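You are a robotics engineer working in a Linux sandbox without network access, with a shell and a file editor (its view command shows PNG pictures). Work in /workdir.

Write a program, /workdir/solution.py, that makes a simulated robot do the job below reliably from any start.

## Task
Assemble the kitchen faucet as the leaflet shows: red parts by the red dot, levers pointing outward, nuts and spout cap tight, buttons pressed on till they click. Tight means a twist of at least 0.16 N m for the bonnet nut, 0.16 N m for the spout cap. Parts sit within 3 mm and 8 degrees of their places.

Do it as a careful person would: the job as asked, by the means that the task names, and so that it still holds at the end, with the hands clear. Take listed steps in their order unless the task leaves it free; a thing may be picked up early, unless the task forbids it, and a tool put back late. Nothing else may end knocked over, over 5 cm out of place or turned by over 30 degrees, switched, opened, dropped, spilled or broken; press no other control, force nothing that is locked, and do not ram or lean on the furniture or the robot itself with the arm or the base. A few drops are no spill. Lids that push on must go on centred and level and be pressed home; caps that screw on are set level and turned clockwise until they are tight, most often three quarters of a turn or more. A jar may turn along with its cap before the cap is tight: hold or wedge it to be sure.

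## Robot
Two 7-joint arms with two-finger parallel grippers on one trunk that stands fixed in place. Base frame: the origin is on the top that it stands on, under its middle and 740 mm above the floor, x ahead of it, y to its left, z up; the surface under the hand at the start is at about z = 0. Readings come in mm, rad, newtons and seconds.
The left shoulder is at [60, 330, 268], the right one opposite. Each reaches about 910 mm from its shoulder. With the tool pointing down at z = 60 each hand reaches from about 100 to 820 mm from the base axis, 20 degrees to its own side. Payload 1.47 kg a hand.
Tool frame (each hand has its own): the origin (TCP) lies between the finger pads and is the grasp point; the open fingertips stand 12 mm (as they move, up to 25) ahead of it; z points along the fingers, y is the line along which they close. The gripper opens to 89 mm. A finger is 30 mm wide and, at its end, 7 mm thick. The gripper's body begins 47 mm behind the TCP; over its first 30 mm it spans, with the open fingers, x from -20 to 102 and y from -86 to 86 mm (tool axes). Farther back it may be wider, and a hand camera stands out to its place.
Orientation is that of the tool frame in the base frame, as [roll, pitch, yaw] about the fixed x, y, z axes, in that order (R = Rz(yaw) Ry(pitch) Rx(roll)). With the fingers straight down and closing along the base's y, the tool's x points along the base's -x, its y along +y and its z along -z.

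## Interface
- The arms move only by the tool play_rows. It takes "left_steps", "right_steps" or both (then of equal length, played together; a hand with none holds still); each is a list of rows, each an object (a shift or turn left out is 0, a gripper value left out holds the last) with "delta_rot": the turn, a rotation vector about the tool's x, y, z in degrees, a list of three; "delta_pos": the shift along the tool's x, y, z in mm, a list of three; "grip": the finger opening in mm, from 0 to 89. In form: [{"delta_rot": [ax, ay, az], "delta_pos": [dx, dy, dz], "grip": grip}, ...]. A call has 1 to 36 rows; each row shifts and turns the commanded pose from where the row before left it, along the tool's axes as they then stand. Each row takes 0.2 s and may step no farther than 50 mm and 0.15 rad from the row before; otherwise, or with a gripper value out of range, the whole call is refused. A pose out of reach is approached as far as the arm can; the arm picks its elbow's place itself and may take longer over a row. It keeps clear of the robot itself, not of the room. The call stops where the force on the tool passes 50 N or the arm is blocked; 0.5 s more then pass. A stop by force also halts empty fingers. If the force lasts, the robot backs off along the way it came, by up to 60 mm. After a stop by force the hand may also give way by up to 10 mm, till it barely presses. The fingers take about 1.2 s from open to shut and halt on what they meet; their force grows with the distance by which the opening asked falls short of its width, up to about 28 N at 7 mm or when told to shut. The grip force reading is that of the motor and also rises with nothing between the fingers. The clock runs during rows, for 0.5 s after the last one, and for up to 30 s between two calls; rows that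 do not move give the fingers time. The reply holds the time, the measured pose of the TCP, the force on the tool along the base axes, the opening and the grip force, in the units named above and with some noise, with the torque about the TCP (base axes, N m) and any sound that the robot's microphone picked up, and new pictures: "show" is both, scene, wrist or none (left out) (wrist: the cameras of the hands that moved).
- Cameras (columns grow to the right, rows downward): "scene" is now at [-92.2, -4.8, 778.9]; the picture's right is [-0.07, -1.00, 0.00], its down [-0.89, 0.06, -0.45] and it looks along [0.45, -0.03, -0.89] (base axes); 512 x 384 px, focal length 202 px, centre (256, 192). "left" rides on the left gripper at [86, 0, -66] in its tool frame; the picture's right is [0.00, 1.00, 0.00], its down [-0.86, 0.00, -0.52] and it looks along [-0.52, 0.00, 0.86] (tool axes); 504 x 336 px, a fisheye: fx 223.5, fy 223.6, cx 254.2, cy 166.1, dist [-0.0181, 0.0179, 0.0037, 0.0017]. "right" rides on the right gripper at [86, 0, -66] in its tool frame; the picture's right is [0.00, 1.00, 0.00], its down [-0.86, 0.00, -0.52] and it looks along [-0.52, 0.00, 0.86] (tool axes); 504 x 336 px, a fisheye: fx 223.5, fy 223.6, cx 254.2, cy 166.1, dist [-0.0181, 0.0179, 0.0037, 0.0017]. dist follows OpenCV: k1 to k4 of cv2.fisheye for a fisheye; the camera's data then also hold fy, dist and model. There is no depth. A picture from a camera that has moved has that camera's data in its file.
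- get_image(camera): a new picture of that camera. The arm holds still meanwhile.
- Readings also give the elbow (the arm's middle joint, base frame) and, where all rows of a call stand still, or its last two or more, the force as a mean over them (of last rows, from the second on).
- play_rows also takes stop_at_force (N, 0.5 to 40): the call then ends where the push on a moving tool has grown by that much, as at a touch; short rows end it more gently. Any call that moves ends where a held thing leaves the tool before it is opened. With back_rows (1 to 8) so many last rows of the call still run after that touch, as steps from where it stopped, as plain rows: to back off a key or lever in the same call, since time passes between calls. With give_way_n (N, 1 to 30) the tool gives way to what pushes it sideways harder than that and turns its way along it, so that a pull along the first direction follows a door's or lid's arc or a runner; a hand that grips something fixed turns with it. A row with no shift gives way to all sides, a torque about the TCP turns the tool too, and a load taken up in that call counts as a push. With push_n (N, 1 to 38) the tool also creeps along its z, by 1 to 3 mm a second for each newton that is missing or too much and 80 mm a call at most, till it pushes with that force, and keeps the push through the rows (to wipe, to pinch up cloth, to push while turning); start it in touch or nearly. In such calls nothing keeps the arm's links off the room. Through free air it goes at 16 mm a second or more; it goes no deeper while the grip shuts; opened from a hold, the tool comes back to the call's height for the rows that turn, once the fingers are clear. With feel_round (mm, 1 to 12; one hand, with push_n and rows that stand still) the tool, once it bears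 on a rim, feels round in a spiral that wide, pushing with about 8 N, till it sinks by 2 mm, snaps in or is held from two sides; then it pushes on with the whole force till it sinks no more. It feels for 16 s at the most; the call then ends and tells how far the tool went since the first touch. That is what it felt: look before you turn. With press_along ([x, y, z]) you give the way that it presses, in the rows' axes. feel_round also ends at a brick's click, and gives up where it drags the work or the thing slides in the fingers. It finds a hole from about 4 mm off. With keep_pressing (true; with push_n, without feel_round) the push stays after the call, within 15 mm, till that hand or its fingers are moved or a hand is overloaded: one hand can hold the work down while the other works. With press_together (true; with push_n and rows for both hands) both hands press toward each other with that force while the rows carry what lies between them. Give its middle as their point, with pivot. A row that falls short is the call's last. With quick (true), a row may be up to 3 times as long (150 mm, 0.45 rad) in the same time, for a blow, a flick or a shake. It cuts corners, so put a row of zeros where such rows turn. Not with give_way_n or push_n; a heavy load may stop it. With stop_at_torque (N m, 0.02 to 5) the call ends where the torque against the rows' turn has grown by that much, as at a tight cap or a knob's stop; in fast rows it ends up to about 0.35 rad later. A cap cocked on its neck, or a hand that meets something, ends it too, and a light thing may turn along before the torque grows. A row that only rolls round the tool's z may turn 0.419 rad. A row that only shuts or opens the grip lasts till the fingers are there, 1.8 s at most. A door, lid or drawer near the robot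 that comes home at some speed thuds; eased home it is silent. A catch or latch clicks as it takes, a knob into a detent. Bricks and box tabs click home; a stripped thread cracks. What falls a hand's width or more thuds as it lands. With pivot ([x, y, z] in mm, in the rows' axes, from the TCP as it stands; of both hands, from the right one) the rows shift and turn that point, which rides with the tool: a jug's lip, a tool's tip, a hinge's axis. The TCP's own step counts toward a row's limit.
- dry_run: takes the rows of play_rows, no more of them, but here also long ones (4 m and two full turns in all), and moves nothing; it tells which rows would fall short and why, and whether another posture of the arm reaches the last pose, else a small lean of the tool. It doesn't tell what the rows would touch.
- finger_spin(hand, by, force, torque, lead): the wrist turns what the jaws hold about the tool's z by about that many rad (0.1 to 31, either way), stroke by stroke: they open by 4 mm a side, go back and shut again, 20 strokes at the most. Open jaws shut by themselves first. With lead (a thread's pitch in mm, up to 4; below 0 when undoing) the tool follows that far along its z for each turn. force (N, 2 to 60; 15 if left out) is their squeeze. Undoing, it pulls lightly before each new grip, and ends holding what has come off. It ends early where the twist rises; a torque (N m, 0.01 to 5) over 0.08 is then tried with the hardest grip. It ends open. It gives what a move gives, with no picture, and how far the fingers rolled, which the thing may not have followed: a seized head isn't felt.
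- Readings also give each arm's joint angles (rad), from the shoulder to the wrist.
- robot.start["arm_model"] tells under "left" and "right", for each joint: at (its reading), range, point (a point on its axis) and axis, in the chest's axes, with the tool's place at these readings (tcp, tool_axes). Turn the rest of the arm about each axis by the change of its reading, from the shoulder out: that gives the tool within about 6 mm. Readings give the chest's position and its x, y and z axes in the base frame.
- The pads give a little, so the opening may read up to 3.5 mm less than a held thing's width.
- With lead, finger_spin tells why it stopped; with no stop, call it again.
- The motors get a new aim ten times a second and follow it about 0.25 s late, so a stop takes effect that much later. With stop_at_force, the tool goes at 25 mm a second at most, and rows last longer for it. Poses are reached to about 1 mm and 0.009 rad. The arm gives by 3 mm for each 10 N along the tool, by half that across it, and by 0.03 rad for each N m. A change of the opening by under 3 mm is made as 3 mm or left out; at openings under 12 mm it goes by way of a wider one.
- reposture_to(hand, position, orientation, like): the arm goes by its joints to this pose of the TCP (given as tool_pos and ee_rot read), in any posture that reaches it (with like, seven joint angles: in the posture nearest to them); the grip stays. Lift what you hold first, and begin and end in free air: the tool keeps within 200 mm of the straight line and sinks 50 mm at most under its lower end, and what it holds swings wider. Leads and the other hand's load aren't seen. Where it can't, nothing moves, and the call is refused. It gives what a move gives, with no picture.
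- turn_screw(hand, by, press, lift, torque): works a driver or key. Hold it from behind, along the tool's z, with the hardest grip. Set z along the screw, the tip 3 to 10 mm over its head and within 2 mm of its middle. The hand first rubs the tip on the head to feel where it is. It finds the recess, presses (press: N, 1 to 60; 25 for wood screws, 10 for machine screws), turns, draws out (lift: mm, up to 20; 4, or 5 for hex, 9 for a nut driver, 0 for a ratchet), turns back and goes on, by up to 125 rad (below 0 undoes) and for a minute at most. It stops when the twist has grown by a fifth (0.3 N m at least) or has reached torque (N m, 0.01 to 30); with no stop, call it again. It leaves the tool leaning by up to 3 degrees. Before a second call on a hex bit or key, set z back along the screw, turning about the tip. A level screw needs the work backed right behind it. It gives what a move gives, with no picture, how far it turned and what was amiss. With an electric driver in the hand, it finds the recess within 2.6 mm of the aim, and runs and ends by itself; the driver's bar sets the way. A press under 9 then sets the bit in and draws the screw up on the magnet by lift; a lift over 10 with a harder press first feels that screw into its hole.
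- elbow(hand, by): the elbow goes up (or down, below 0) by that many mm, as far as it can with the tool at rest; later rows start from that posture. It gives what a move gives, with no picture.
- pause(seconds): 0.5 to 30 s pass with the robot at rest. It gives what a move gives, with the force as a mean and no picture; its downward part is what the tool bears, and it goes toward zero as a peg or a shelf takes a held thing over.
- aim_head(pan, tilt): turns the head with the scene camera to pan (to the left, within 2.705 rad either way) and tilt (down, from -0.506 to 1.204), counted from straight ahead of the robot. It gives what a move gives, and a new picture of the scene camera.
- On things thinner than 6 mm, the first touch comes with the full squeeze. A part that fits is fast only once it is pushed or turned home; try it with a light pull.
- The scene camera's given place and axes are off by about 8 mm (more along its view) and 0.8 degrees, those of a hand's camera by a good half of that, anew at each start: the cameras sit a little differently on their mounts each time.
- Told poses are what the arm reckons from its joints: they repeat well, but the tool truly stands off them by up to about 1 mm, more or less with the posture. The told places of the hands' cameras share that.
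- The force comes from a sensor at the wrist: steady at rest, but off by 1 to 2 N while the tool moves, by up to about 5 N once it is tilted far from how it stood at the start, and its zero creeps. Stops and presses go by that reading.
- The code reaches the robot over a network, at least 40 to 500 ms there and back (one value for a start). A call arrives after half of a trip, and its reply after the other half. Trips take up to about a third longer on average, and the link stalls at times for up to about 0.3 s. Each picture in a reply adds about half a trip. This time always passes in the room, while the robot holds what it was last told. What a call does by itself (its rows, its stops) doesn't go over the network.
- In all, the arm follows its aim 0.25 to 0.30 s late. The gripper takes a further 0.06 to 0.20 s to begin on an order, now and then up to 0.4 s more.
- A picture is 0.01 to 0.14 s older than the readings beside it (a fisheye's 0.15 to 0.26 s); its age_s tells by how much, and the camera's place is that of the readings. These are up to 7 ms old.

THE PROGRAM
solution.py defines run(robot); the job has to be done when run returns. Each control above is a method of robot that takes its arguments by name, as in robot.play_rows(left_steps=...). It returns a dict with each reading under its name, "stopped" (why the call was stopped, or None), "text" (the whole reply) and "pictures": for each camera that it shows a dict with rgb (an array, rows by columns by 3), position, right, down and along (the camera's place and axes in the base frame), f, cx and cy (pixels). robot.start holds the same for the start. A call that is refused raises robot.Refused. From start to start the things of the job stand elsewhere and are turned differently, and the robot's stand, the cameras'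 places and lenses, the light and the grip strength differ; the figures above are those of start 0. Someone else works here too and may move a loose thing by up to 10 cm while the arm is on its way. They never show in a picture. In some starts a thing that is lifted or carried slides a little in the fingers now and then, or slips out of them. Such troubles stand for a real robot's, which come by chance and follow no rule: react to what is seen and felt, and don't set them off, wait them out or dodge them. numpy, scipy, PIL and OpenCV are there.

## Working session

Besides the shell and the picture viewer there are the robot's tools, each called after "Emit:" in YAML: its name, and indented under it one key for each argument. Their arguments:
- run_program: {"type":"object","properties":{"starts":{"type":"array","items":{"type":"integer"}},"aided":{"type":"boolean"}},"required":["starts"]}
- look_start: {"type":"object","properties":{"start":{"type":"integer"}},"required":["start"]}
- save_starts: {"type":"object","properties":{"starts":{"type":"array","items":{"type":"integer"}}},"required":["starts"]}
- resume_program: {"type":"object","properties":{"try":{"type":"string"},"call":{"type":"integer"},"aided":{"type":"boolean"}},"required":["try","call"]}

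Start 0 reads:
time_s: 0.0
left_tool_pos: [354.3, 166.8, 385.3]
left_ee_rot: [3.141, 0.0, 3.141]
left_ft_force: [0.0, 0.0, 0.0]
left_torque: [0.0, 0.0, 0.0]
left_finger_gap: 88.8
left_grasp_force: 0.1
left_joint angles: [1.112, -0.518, -0.426, 2.019, -0.206, 1.6, -2.41]
left_elbow: [34.0, 432.1, 546.1]
right_tool_pos: [358.8, -157.2, 362.4]
right_ee_rot: [3.142, 0.0, 3.142]
right_ft_force: [0.0, 0.0, 0.0]
right_torque: [0.0, 0.0, 0.0]
right_finger_gap: 88.8
right_grasp_force: 0.0
right_joint angles: [1.002, -0.48, -0.354, 2.077, -0.162, 1.518, -2.449]
right_elbow: [25.8, -416.8, 551.1]
chest position: [0.1, -0.2, 267.7]
chest axes: [[1.0, -0.0002, 0.0], [0.0002, 1.0, 0.0], [0.0, 0.0, 1.0]]
head pan, tilt: [-0.07, 1.1]
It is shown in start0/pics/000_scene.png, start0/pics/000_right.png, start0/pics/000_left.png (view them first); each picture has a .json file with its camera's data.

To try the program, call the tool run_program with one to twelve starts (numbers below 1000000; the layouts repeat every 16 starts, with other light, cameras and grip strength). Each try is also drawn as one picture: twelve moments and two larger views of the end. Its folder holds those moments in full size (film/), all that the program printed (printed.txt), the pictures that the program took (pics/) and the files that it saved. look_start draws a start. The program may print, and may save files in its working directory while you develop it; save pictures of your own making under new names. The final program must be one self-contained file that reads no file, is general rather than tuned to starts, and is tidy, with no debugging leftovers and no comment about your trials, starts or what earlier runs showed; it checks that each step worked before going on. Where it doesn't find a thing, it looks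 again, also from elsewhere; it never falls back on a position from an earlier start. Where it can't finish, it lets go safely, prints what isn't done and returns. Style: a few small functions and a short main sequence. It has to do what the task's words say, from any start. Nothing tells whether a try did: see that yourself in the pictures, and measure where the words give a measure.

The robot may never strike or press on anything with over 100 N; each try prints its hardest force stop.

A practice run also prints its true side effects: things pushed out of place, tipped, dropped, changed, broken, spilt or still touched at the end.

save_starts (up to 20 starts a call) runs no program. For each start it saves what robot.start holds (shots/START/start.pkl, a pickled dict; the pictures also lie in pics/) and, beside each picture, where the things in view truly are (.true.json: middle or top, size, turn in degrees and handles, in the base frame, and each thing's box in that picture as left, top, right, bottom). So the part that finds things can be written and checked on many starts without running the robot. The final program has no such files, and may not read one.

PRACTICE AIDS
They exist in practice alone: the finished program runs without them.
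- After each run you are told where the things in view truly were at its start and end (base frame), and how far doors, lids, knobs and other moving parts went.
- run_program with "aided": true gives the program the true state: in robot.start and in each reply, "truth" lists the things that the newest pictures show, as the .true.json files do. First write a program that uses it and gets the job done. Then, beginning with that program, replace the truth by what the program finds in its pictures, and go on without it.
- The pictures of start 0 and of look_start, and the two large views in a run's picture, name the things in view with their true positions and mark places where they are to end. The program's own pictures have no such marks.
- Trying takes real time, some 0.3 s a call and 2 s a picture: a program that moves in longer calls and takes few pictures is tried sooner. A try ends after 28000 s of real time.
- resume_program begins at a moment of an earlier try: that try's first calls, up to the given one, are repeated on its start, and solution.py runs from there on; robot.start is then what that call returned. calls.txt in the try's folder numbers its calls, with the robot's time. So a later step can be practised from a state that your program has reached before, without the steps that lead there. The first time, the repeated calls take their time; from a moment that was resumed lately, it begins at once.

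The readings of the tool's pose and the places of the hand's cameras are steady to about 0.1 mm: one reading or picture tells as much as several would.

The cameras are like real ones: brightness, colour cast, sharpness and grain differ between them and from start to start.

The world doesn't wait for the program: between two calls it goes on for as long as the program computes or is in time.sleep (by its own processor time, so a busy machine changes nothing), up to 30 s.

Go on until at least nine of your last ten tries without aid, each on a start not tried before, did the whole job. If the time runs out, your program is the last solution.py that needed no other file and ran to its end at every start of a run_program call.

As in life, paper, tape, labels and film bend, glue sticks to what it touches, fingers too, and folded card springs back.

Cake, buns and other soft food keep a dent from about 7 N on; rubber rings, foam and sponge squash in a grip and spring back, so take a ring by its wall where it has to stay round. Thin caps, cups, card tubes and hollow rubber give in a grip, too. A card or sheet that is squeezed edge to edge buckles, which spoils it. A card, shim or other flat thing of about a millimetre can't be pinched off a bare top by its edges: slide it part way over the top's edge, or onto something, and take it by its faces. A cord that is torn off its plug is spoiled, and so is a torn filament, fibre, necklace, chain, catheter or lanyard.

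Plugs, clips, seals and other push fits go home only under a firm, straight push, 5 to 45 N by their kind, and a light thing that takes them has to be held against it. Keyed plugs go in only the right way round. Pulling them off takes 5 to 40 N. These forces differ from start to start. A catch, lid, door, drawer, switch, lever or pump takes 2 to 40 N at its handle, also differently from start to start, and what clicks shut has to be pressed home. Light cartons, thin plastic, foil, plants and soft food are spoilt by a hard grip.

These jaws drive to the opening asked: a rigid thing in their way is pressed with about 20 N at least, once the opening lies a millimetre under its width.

```bash
cd /workdir && ls -laR . | head -60 && cat start0/pics/*.json && nproc && free -g && python3 -c "import cv2, numpy, scipy; print(cv2.__version__, numpy.__version__, scipy.__version__)"
```

```text
.:
total 16
drwxr-xr-x  4 agent agent 4096 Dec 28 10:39 .
drwxr-xr-x 22 root  root  4096 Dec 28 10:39 ..
drwxr-xr-x  2 agent agent 4096 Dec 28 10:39 pics
drwxr-xr-x  3 agent agent 4096 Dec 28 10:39 start0

./pics:
total 8
drwxr-xr-x 2 agent agent 4096 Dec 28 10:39 .
drwxr-xr-x 4 agent agent 4096 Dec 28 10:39 ..

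./start0:
total 12
drwxr-xr-x 3 agent agent 4096 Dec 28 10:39 .
drwxr-xr-x 4 agent agent 4096 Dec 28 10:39 ..
drwxr-xr-x 2 agent agent 4096 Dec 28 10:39 pics

./start0/pics:
total 748
drwxr-xr-x 2 agent agent   4096 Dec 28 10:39 .
drwxr-xr-x 3 agent agent   4096 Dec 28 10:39 ..
-rw-r--r-- 1 agent agent    268 Jan  1  1970 000_left.json
-rw-r--r-- 1 agent agent 229052 Jan  1  1970 000_left.png
-rw-r--r-- 1 agent agent    266 Jan  1  1970 000_right.json
-rw-r--r-- 1 agent agent 262991 Jan  1  1970 000_right.png
-rw-r--r-- 1 agent agent    194 Jan  1  1970 000_scene.json
-rw-r--r-- 1 agent agent 249756 Jan  1  1970 000_scene.png
{"position": [268.0, 167.3, 451.8], "right": [0.0003, 1.0, 0.0004], "down": [0.8561, -0.0005, 0.5168], "along": [0.5168, 0.0002, -0.8561], "f": 223.5, "cx": 254.2, "cy": 166.1, "fy": 223.6, "dist": [-0.0181, 0.0179, 0.0037, 0.0017], "model": "fisheye", "age_s": 0.167}{"position": [272.0, -156.8, 428.9], "right": [0.0013, 1.0, 0.0001], "down": [0.856, -0.0012, 0.517], "along": [0.517, -0.0006, -0.856], "f": 223.5, "cx": 254.2, "cy": 166.1, "fy": 223.6, "dist": [-0.0181, 0.0179, 0.0037, 0.0017], "model": "fisheye", "age_s": 0.218}{"position": [-92.2, -4.8, 778.9], "right": [-0.0707, -0.9975, 0.0], "down": [-0.8887, 0.063, -0.4542], "along": [0.4531, -0.0321, -0.8909], "f": 202.4, "cx": 256.0, "cy": 192.0, "age_s": 0.095}2
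               total        used        free      shared  buff/cache   available
Mem:               3           0           3           0           0           3
Swap:              0           0           0
4.12.0 2.3.5 1.16.1
```

View /workdir/start0/pics/000_scene.png

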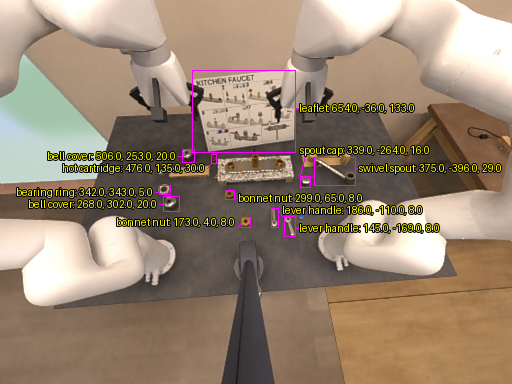

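View /workdir/start0/pics/000_right.png

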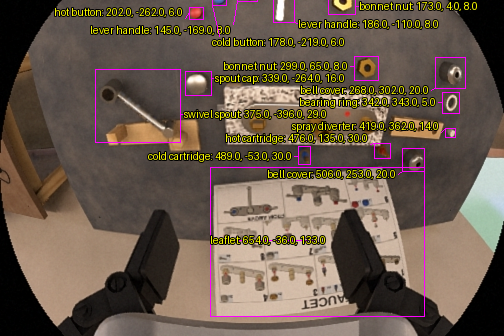

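View /workdir/start0/pics/000_left.png

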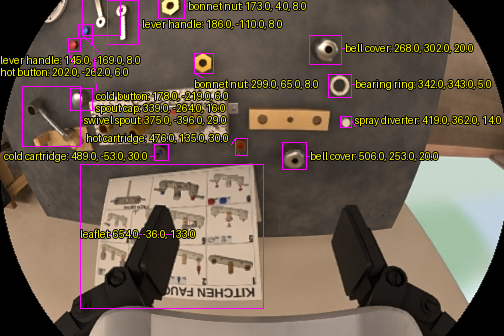

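Emit:
save_starts:
  starts: [0,1,2,3,4,5,6,7,8,9,10,11,12,13,14,15]

```text
shots/0: start.pkl, pics/000_scene.true.json, pics/000_right.true.json, pics/000_left.true.json
shots/1: start.pkl, pics/000_scene.true.json, pics/000_right.true.json, pics/000_left.true.json
shots/2: start.pkl, pics/000_scene.true.json, pics/000_right.true.json, pics/000_left.true.json
shots/3: start.pkl, pics/000_scene.true.json, pics/000_right.true.json, pics/000_left.true.json
shots/4: start.pkl, pics/000_scene.true.json, pics/000_right.true.json, pics/000_left.true.json
shots/5: start.pkl, pics/000_scene.true.json, pics/000_right.true.json, pics/000_left.true.json
shots/6: start.pkl, pics/000_scene.true.json, pics/000_right.true.json, pics/000_left.true.json
shots/7: start.pkl, pics/000_scene.true.json, pics/000_right.true.json, pics/000_left.true.json
shots/8: start.pkl, pics/000_scene.true.json, pics/000_right.true.json, pics/000_left.true.json
shots/9: start.pkl, pics/000_scene.true.json, pics/000_right.true.json, pics/000_left.true.json
shots/10: start.pkl, pics/000_scene.true.json, pics/000_right.true.json, pics/000_left.true.json
shots/11: start.pkl, pics/000_scene.true.json, pics/000_right.true.json, pics/000_left.true.json
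shots/12: start.pkl, pics/000_scene.true.json, pics/000_right.true.json, pics/000_left.true.json
shots/13: start.pkl, pics/000_scene.true.json, pics/000_right.true.json, pics/000_left.true.json
shots/14: start.pkl, pics/000_scene.true.json, pics/000_right.true.json, pics/000_left.true.json
shots/15: start.pkl, pics/000_scene.true.json, pics/000_right.true.json, pics/000_left.true.json
```

Emit:
look_start:
  start: 1

```text
time_s: 0.0
left_tool_pos: [331.9, 208.7, 396.0]
left_ee_rot: [-3.142, 0.0, -3.14]
left_ft_force: [0.0, 0.0, 0.0]
left_torque: [0.0, 0.0, 0.0]
left_finger_gap: 88.7
left_grasp_force: 0.2
left_joint angles: [1.176, -0.681, -0.463, 2.065, -0.286, 1.698, -2.372]
left_elbow: [25.0, 476.1, 524.9]
right_tool_pos: [377.4, -102.0, 422.6]
right_ee_rot: [3.14, 0.0, -3.141]
right_ft_force: [0.0, 0.0, 0.0]
right_torque: [0.0, 0.0, 0.0]
right_finger_gap: 88.7
right_grasp_force: 0.1
right_joint angles: [0.805, -0.251, -0.148, 1.738, -0.035, 1.649, -2.484]
right_elbow: [49.9, -352.1, 564.8]
chest position: [-0.1, -0.0, 267.9]
chest axes: [[1.0, -0.0002, 0.0], [0.0002, 1.0, 0.0], [0.0, 0.0, 1.0]]
head pan, tilt: [-0.005, 1.073]
pictures: runs/002_start1/pics/000_scene.png, runs/002_start1/pics/000_right.png, runs/002_start1/pics/000_left.png
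```

```bash
cd /workdir && ls shots/0 shots/0/pics runs/* && cat shots/0/pics/000_scene.true.json && echo && cat shots/0/pics/000_right.true.json && python3 -c "
import pickle
d=pickle.load(open('shots/0/start.pkl','rb'))
for k,v in d.items():
    if k=='pictures':
        for c,p in v.items(): print(c,{a:(b if a!='rgb' else b.shape) for a,b in p.items()})
    else: print(k,v)
"
```

```text
runs/002_start1:
pics

shots/0:
pics
start.pkl

shots/0/pics:
000_left.json
000_left.png
000_left.true.json
000_right.json
000_right.png
000_right.true.json
000_scene.json
000_scene.png
000_scene.true.json
{"time_s": 0.0, "things": [{"name": "hot cartridge", "centre": [476.0, 135.0, 30.0], "size": [24.0, 24.0, 60.0], "yaw": 133.0, "tilt": 0, "foot_top_z": [0.0, 60.0], "box": [211, 154, 216, 163]}, {"name": "bell cover", "centre": [268.0, 302.0, 20.0], "size": [51.0, 51.0, 40.0], "yaw": 67.0, "tilt": 0, "foot_top_z": [0.0, 40.0], "box": [163, 196, 179, 211]}, {"name": "lever handle", "centre": [186.0, -110.0, 8.0], "size": [79.0, 26.0, 16.0], "yaw": -4.0, "tilt": 0, "foot_top_z": [0.0, 16.0], "box": [271, 208, 278, 227]}, {"name": "cold cartridge", "centre": [489.0, -53.0, 30.0], "size": [24.0, 24.0, 60.0], "yaw": -104.0, "tilt": 0, "foot_top_z": [0.0, 60.0]}, {"name": "bell cover", "centre": [506.0, 253.0, 20.0], "size": [51.0, 51.0, 40.0], "yaw": 169.0, "tilt": 0, "foot_top_z": [0.0, 40.0], "box": [182, 149, 194, 162]}, {"name": "lever handle", "centre": [145.0, -169.0, 8.0], "size": [79.0, 26.0, 16.0], "yaw": -169.0, "tilt": 0, "foot_top_z": [0.0, 16.0], "box": [284, 216, 295, 236]}, {"name": "spray diverter", "centre": [419.0, 362.0, 14.0], "size": [19.0, 19.0, 27.0], "yaw": -9.0, "tilt": 0, "foot_top_z": [0.0, 28.0]}, {"name": "bearing ring", "centre": [342.0, 343.0, 5.0], "size":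 [43.0, 43.0, 9.0], "yaw": 91.0, "tilt": 0, "foot_top_z": [0.0, 9.0], "box": [159, 185, 170, 194]}, {"name": "swivel spout", "centre": [375.0, -396.0, 29.0], "size": [40.0, 182.0, 87.0], "yaw": 144.0, "tilt": 15, "foot_top_z": [-37.0, 95.0], "box": [314, 157, 355, 185]}, {"name": "bonnet nut", "centre": [173.0, 4.0, 8.0], "size": [34.0, 39.0, 15.0], "yaw": -149.0, "tilt": 0, "foot_top_z": [0.0, 15.0], "box": [241, 217, 250, 227]}, {"name": "hot button", "centre": [202.0, -262.0, 6.0], "size": [21.0, 21.0, 13.0], "yaw": 75.0, "tilt": 0, "foot_top_z": [0.0, 13.0]}, {"name": "bonnet nut", "centre": [299.0, 65.0, 8.0], "size": [34.0, 39.0, 15.0], "yaw": 24.0, "tilt": 0, "foot_top_z": [0.0, 15.0], "box": [225, 190, 234, 199]}, {"name": "cold button", "centre": [178.0, -219.0, 6.0], "size": [21.0, 21.0, 13.0], "yaw": -17.0, "tilt": 0, "foot_top_z": [0.0, 13.0]}, {"name": "spout cap", "centre": [339.0, -264.0, 16.0], "size": [40.0, 40.0, 32.0], "yaw": 27.0, "tilt": 0, "foot_top_z": [0.0, 32.0], "box": [300, 176, 310, 187]}, {"name": "leaflet", "centre": [654.0, -36.0, 133.0], "size": [420.0, 193.0, 265.0], "yaw": -83.0, "tilt": 0, "foot_top_z": [0.0, 265.0], "box": [192, 70, 295, 152]}]}
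{"time_s": 0.0, "things": [{"name": "hot cartridge", "centre": [476.0, 135.0, 30.0], "size": [24.0, 24.0, 60.0], "yaw": 133.0, "tilt": 0, "foot_top_z": [0.0, 60.0], "box": [374, 143, 390, 158]}, {"name": "bell cover", "centre": [268.0, 302.0, 20.0], "size": [51.0, 51.0, 40.0], "yaw": 67.0, "tilt": 0, "foot_top_z": [0.0, 40.0], "box": [435, 57, 465, 88]}, {"name": "lever handle", "centre": [186.0, -110.0, 8.0], "size": [79.0, 26.0, 16.0], "yaw": -4.0, "tilt": 0, "foot_top_z": [0.0, 16.0], "box": [273, -20, 294, 22]}, {"name": "cold cartridge", "centre": [489.0, -53.0, 30.0], "size": [24.0, 24.0, 60.0], "yaw": -104.0, "tilt": 0, "foot_top_z": [0.0, 60.0], "box": [298, 146, 310, 164]}, {"name": "bell cover", "centre": [506.0, 253.0, 20.0], "size": [51.0, 51.0, 40.0], "yaw": 169.0, "tilt": 0, "foot_top_z": [0.0, 40.0], "box": [402, 148, 424, 171]}, {"name": "lever handle", "centre": [145.0, -169.0, 8.0], "size": [79.0, 26.0, 16.0], "yaw": -169.0, "tilt": 0, "foot_top_z": [0.0, 16.0], "box": [237, -39, 257, 1]}, {"name": "spray diverter", "centre": [419.0, 362.0, 14.0], "size": [19.0, 19.0, 27.0], "yaw": -9.0, "tilt": 0, "foot_top_z": [0.0, 28.0], "box": [445, 128, 455, 137]}, {"name": "bearing ring", "centre": [342.0, 343.0, 5.0], "size": [43.0, 43.0, 9.0], "yaw": 91.0, "tilt": 0, "foot_top_z": [0.0, 9.0], "box": [442, 92, 459, 113]}, {"name": "swivel spout", "centre": [375.0, -396.0, 29.0], "size": [40.0, 182.0, 87.0], "yaw": 144.0, "tilt": 15, "foot_top_z": [-37.0, 95.0], "box": [95, 69, 180, 142]}, {"name": "bonnet nut", "centre": [173.0, 4.0, 8.0], "size": [34.0, 39.0, 15.0], "yaw": -149.0, "tilt": 0, "foot_top_z": [0.0, 15.0], "box": [328, -12, 355, 14]}, {"name": "hot button", "centre": [202.0, -262.0, 6.0], "size": [21.0, 21.0, 13.0], "yaw": 75.0, "tilt": 0, "foot_top_z":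 [0.0, 13.0], "box": [189, 7, 203, 19]}, {"name": "bonnet nut", "centre": [299.0, 65.0, 8.0], "size": [34.0, 39.0, 15.0], "yaw": 24.0, "tilt": 0, "foot_top_z": [0.0, 15.0], "box": [354, 56, 378, 80]}, {"name": "cold button", "centre": [178.0, -219.0, 6.0], "size": [21.0, 21.0, 13.0], "yaw": -17.0, "tilt": 0, "foot_top_z": [0.0, 13.0], "box": [212, -8, 226, 5]}, {"name": "spout cap", "centre": [339.0, -264.0, 16.0], "size": [40.0, 40.0, 32.0], "yaw": 27.0, "tilt": 0, "foot_top_z": [0.0, 32.0], "box": [185, 71, 211, 95]}, {"name": "leaflet", "centre": [654.0, -36.0, 133.0], "size": [420.0, 193.0, 265.0], "yaw": -83.0, "tilt": 0, "foot_top_z": [0.0, 265.0], "box": [210, 167, 424, 316]}]}stopped None
text time_s: 0.0
left_tool_pos: [354.3, 166.8, 385.3]
left_ee_rot: [3.141, 0.0, 3.141]
left_ft_force: [0.0, 0.0, 0.0]
left_torque: [0.0, 0.0, 0.0]
left_finger_gap: 88.8
left_grasp_force: 0.1
left_joint angles: [1.112, -0.518, -0.426, 2.019, -0.206, 1.6, -2.41]
left_elbow: [34.0, 432.1, 546.1]
right_tool_pos: [358.8, -157.2, 362.4]
right_ee_rot: [3.142, 0.0, 3.142]
right_ft_force: [0.0, 0.0, 0.0]
right_torque: [0.0, 0.0, 0.0]
right_finger_gap: 88.8
right_grasp_force: 0.0
right_joint angles: [1.002, -0.48, -0.354, 2.077, -0.162, 1.518, -2.449]
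right_elbow: [25.8, -416.8, 551.1]
chest position: [0.1, -0.2, 267.7]
chest axes: [[1.0, -0.0002, 0.0], [0.0002, 1.0, 0.0], [0.0, 0.0, 1.0]]
head pan, tilt: [-0.07, 1.1]
time_s 0.0
left_tool_pos [354.3, 166.8, 385.3]
left_ee_rot [3.141, 0.0, 3.141]
left_ft_force [0.0, 0.0, 0.0]
left_torque [0.0, 0.0, 0.0]
left_finger_gap 88.8
left_grasp_force 0.1
left_joint angles [1.112, -0.518, -0.426, 2.019, -0.206, 1.6, -2.41]
left_elbow [34.0, 432.1, 546.1]
right_tool_pos [358.8, -157.2, 362.4]
right_ee_rot [3.142, 0.0, 3.142]
right_ft_force [0.0, 0.0, 0.0]
right_torque [0.0, 0.0, 0.0]
right_finger_gap 88.8
right_grasp_force 0.0
right_joint angles [1.002, -0.48, -0.354, 2.077, -0.162, 1.518, -2.449]
right_elbow [25.8, -416.8, 551.1]
chest position [0.1, -0.2, 267.7]
chest axes [[1.0, -0.0002, 0.0], [0.0002, 1.0, 0.0], [0.0, 0.0, 1.0]]
head pan, tilt [-0.07, 1.1]
scene {'position': array([-92.2,  -4.8, 778.9]), 'right': array([-0.0707, -0.9975,  0.    ]), 'down': array([-0.8887,  0.063 , -0.4542]), 'along': array([ 0.4531, -0.0321, -0.8909]), 'f': 202.4, 'cx': 256.0, 'cy': 192.0, 'age_s': 0.095, 'rgb': (384, 512, 3)}
right {'position': array([ 272. , -156.8,  428.9]), 'right': array([1.3e-03, 1.0e+00, 1.0e-04]), 'down': array([ 0.856 , -0.0012,  0.517 ]), 'along': array([ 5.17e-01, -6.00e-04, -8.56e-01]), 'f': 223.5, 'cx': 254.2, 'cy': 166.1, 'fy': 223.6, 'dist': array([-0.0181,  0.0179,  0.0037,  0.0017]), 'model': 'fisheye', 'age_s': 0.218, 'rgb': (336, 504, 3)}
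left {'position': array([268. , 167.3, 451.8]), 'right': array([3.e-04, 1.e+00, 4.e-04]), 'down': array([ 8.561e-01, -5.000e-04,  5.168e-01]), 'along': array([ 5.168e-01,  2.000e-04, -8.561e-01]), 'f': 223.5, 'cx': 254.2, 'cy': 166.1, 'fy': 223.6, 'dist': array([-0.0181,  0.0179,  0.0037,  0.0017]), 'model': 'fisheye', 'age_s': 0.167, 'rgb': (336, 504, 3)}
arm_model {'left': {'at': [1.1116, -0.51801, -0.42621, 2.01935, -0.2063, 1.59977, -2.41117], 'range': [[-3.05433, 3.05433], [-2.02458, 2.05949], [-3.05433, 3.05433], [-0.05236, 3.15905], [-3.05433, 3.05433], [-1.65806, 3.10669], [-3.05433, 3.05433]], 'point': [[60.0, 330.0, 0.0], [60.0, 330.0, 0.0], [-4.3, 460.1, 254.6], [33.5, 432.5, 278.3], [297.7, 217.6, 364.2], [297.7, 217.6, 364.2], [354.4, 166.9, 267.2]], 'axis': [[0.0, 0.0, -1.0], [0.8964, 0.4433, 0.0], [0.2195, -0.4439, -0.8688], [0.6569, 0.7256, -0.2048], [-0.7452, 0.6662, -0.0295], [0.6665, 0.7455, 0.0], [-0.0004, 0.0004, 1.0]], 'slides': [False, False, False, False, False, False, False], 'tcp': [354.4, 166.9, 117.4], 'tool_axes': [[-1.0, -0.0009, -0.0004], [-0.0009, 1.0, -0.0004], [0.0004, -0.0004, -1.0]]}, 'right': {'at': [1.00164, -0.47944, -0.35483, 2.07729, -0.16197, 1.51861, -2.44887], 'range': [[-3.05433, 3.05433], [-2.02458, 2.05949], [-3.05433, 3.05433], [-0.05236, 3.15905], [-3.05433, 3.05433], [-1.65806, 3.10669], [-3.05433, 3.05433]], 'point': [[60.0, -330.0, 0.0], [60.0, -330.0, 0.0], [-12.8, -443.8, 260.0], [26.1, -416.9, 282.7], [300.3, -205.5, 341.2], [300.3, -205.5, 341.2], [358.8, -157.1, 244.2]], 'axis': [[0.0, 0.0, 1.0], [-0.8423, 0.539, 0.0], [-0.2486, -0.3885, 0.8873], [-0.6238, 0.765, 0.1602], [0.7686, 0.6376, -0.0522], [-0.6385, 0.7696, -0.0009], [0.0005, -0.0008, -1.0]], 'slides': [False, False, False, False, False, False, False], 'tcp':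 [358.9, -157.2, 94.4], 'tool_axes': [[-1.0, 0.0001, -0.0005], [0.0001, 1.0, -0.0008], [0.0005, -0.0008, -1.0]]}}
```

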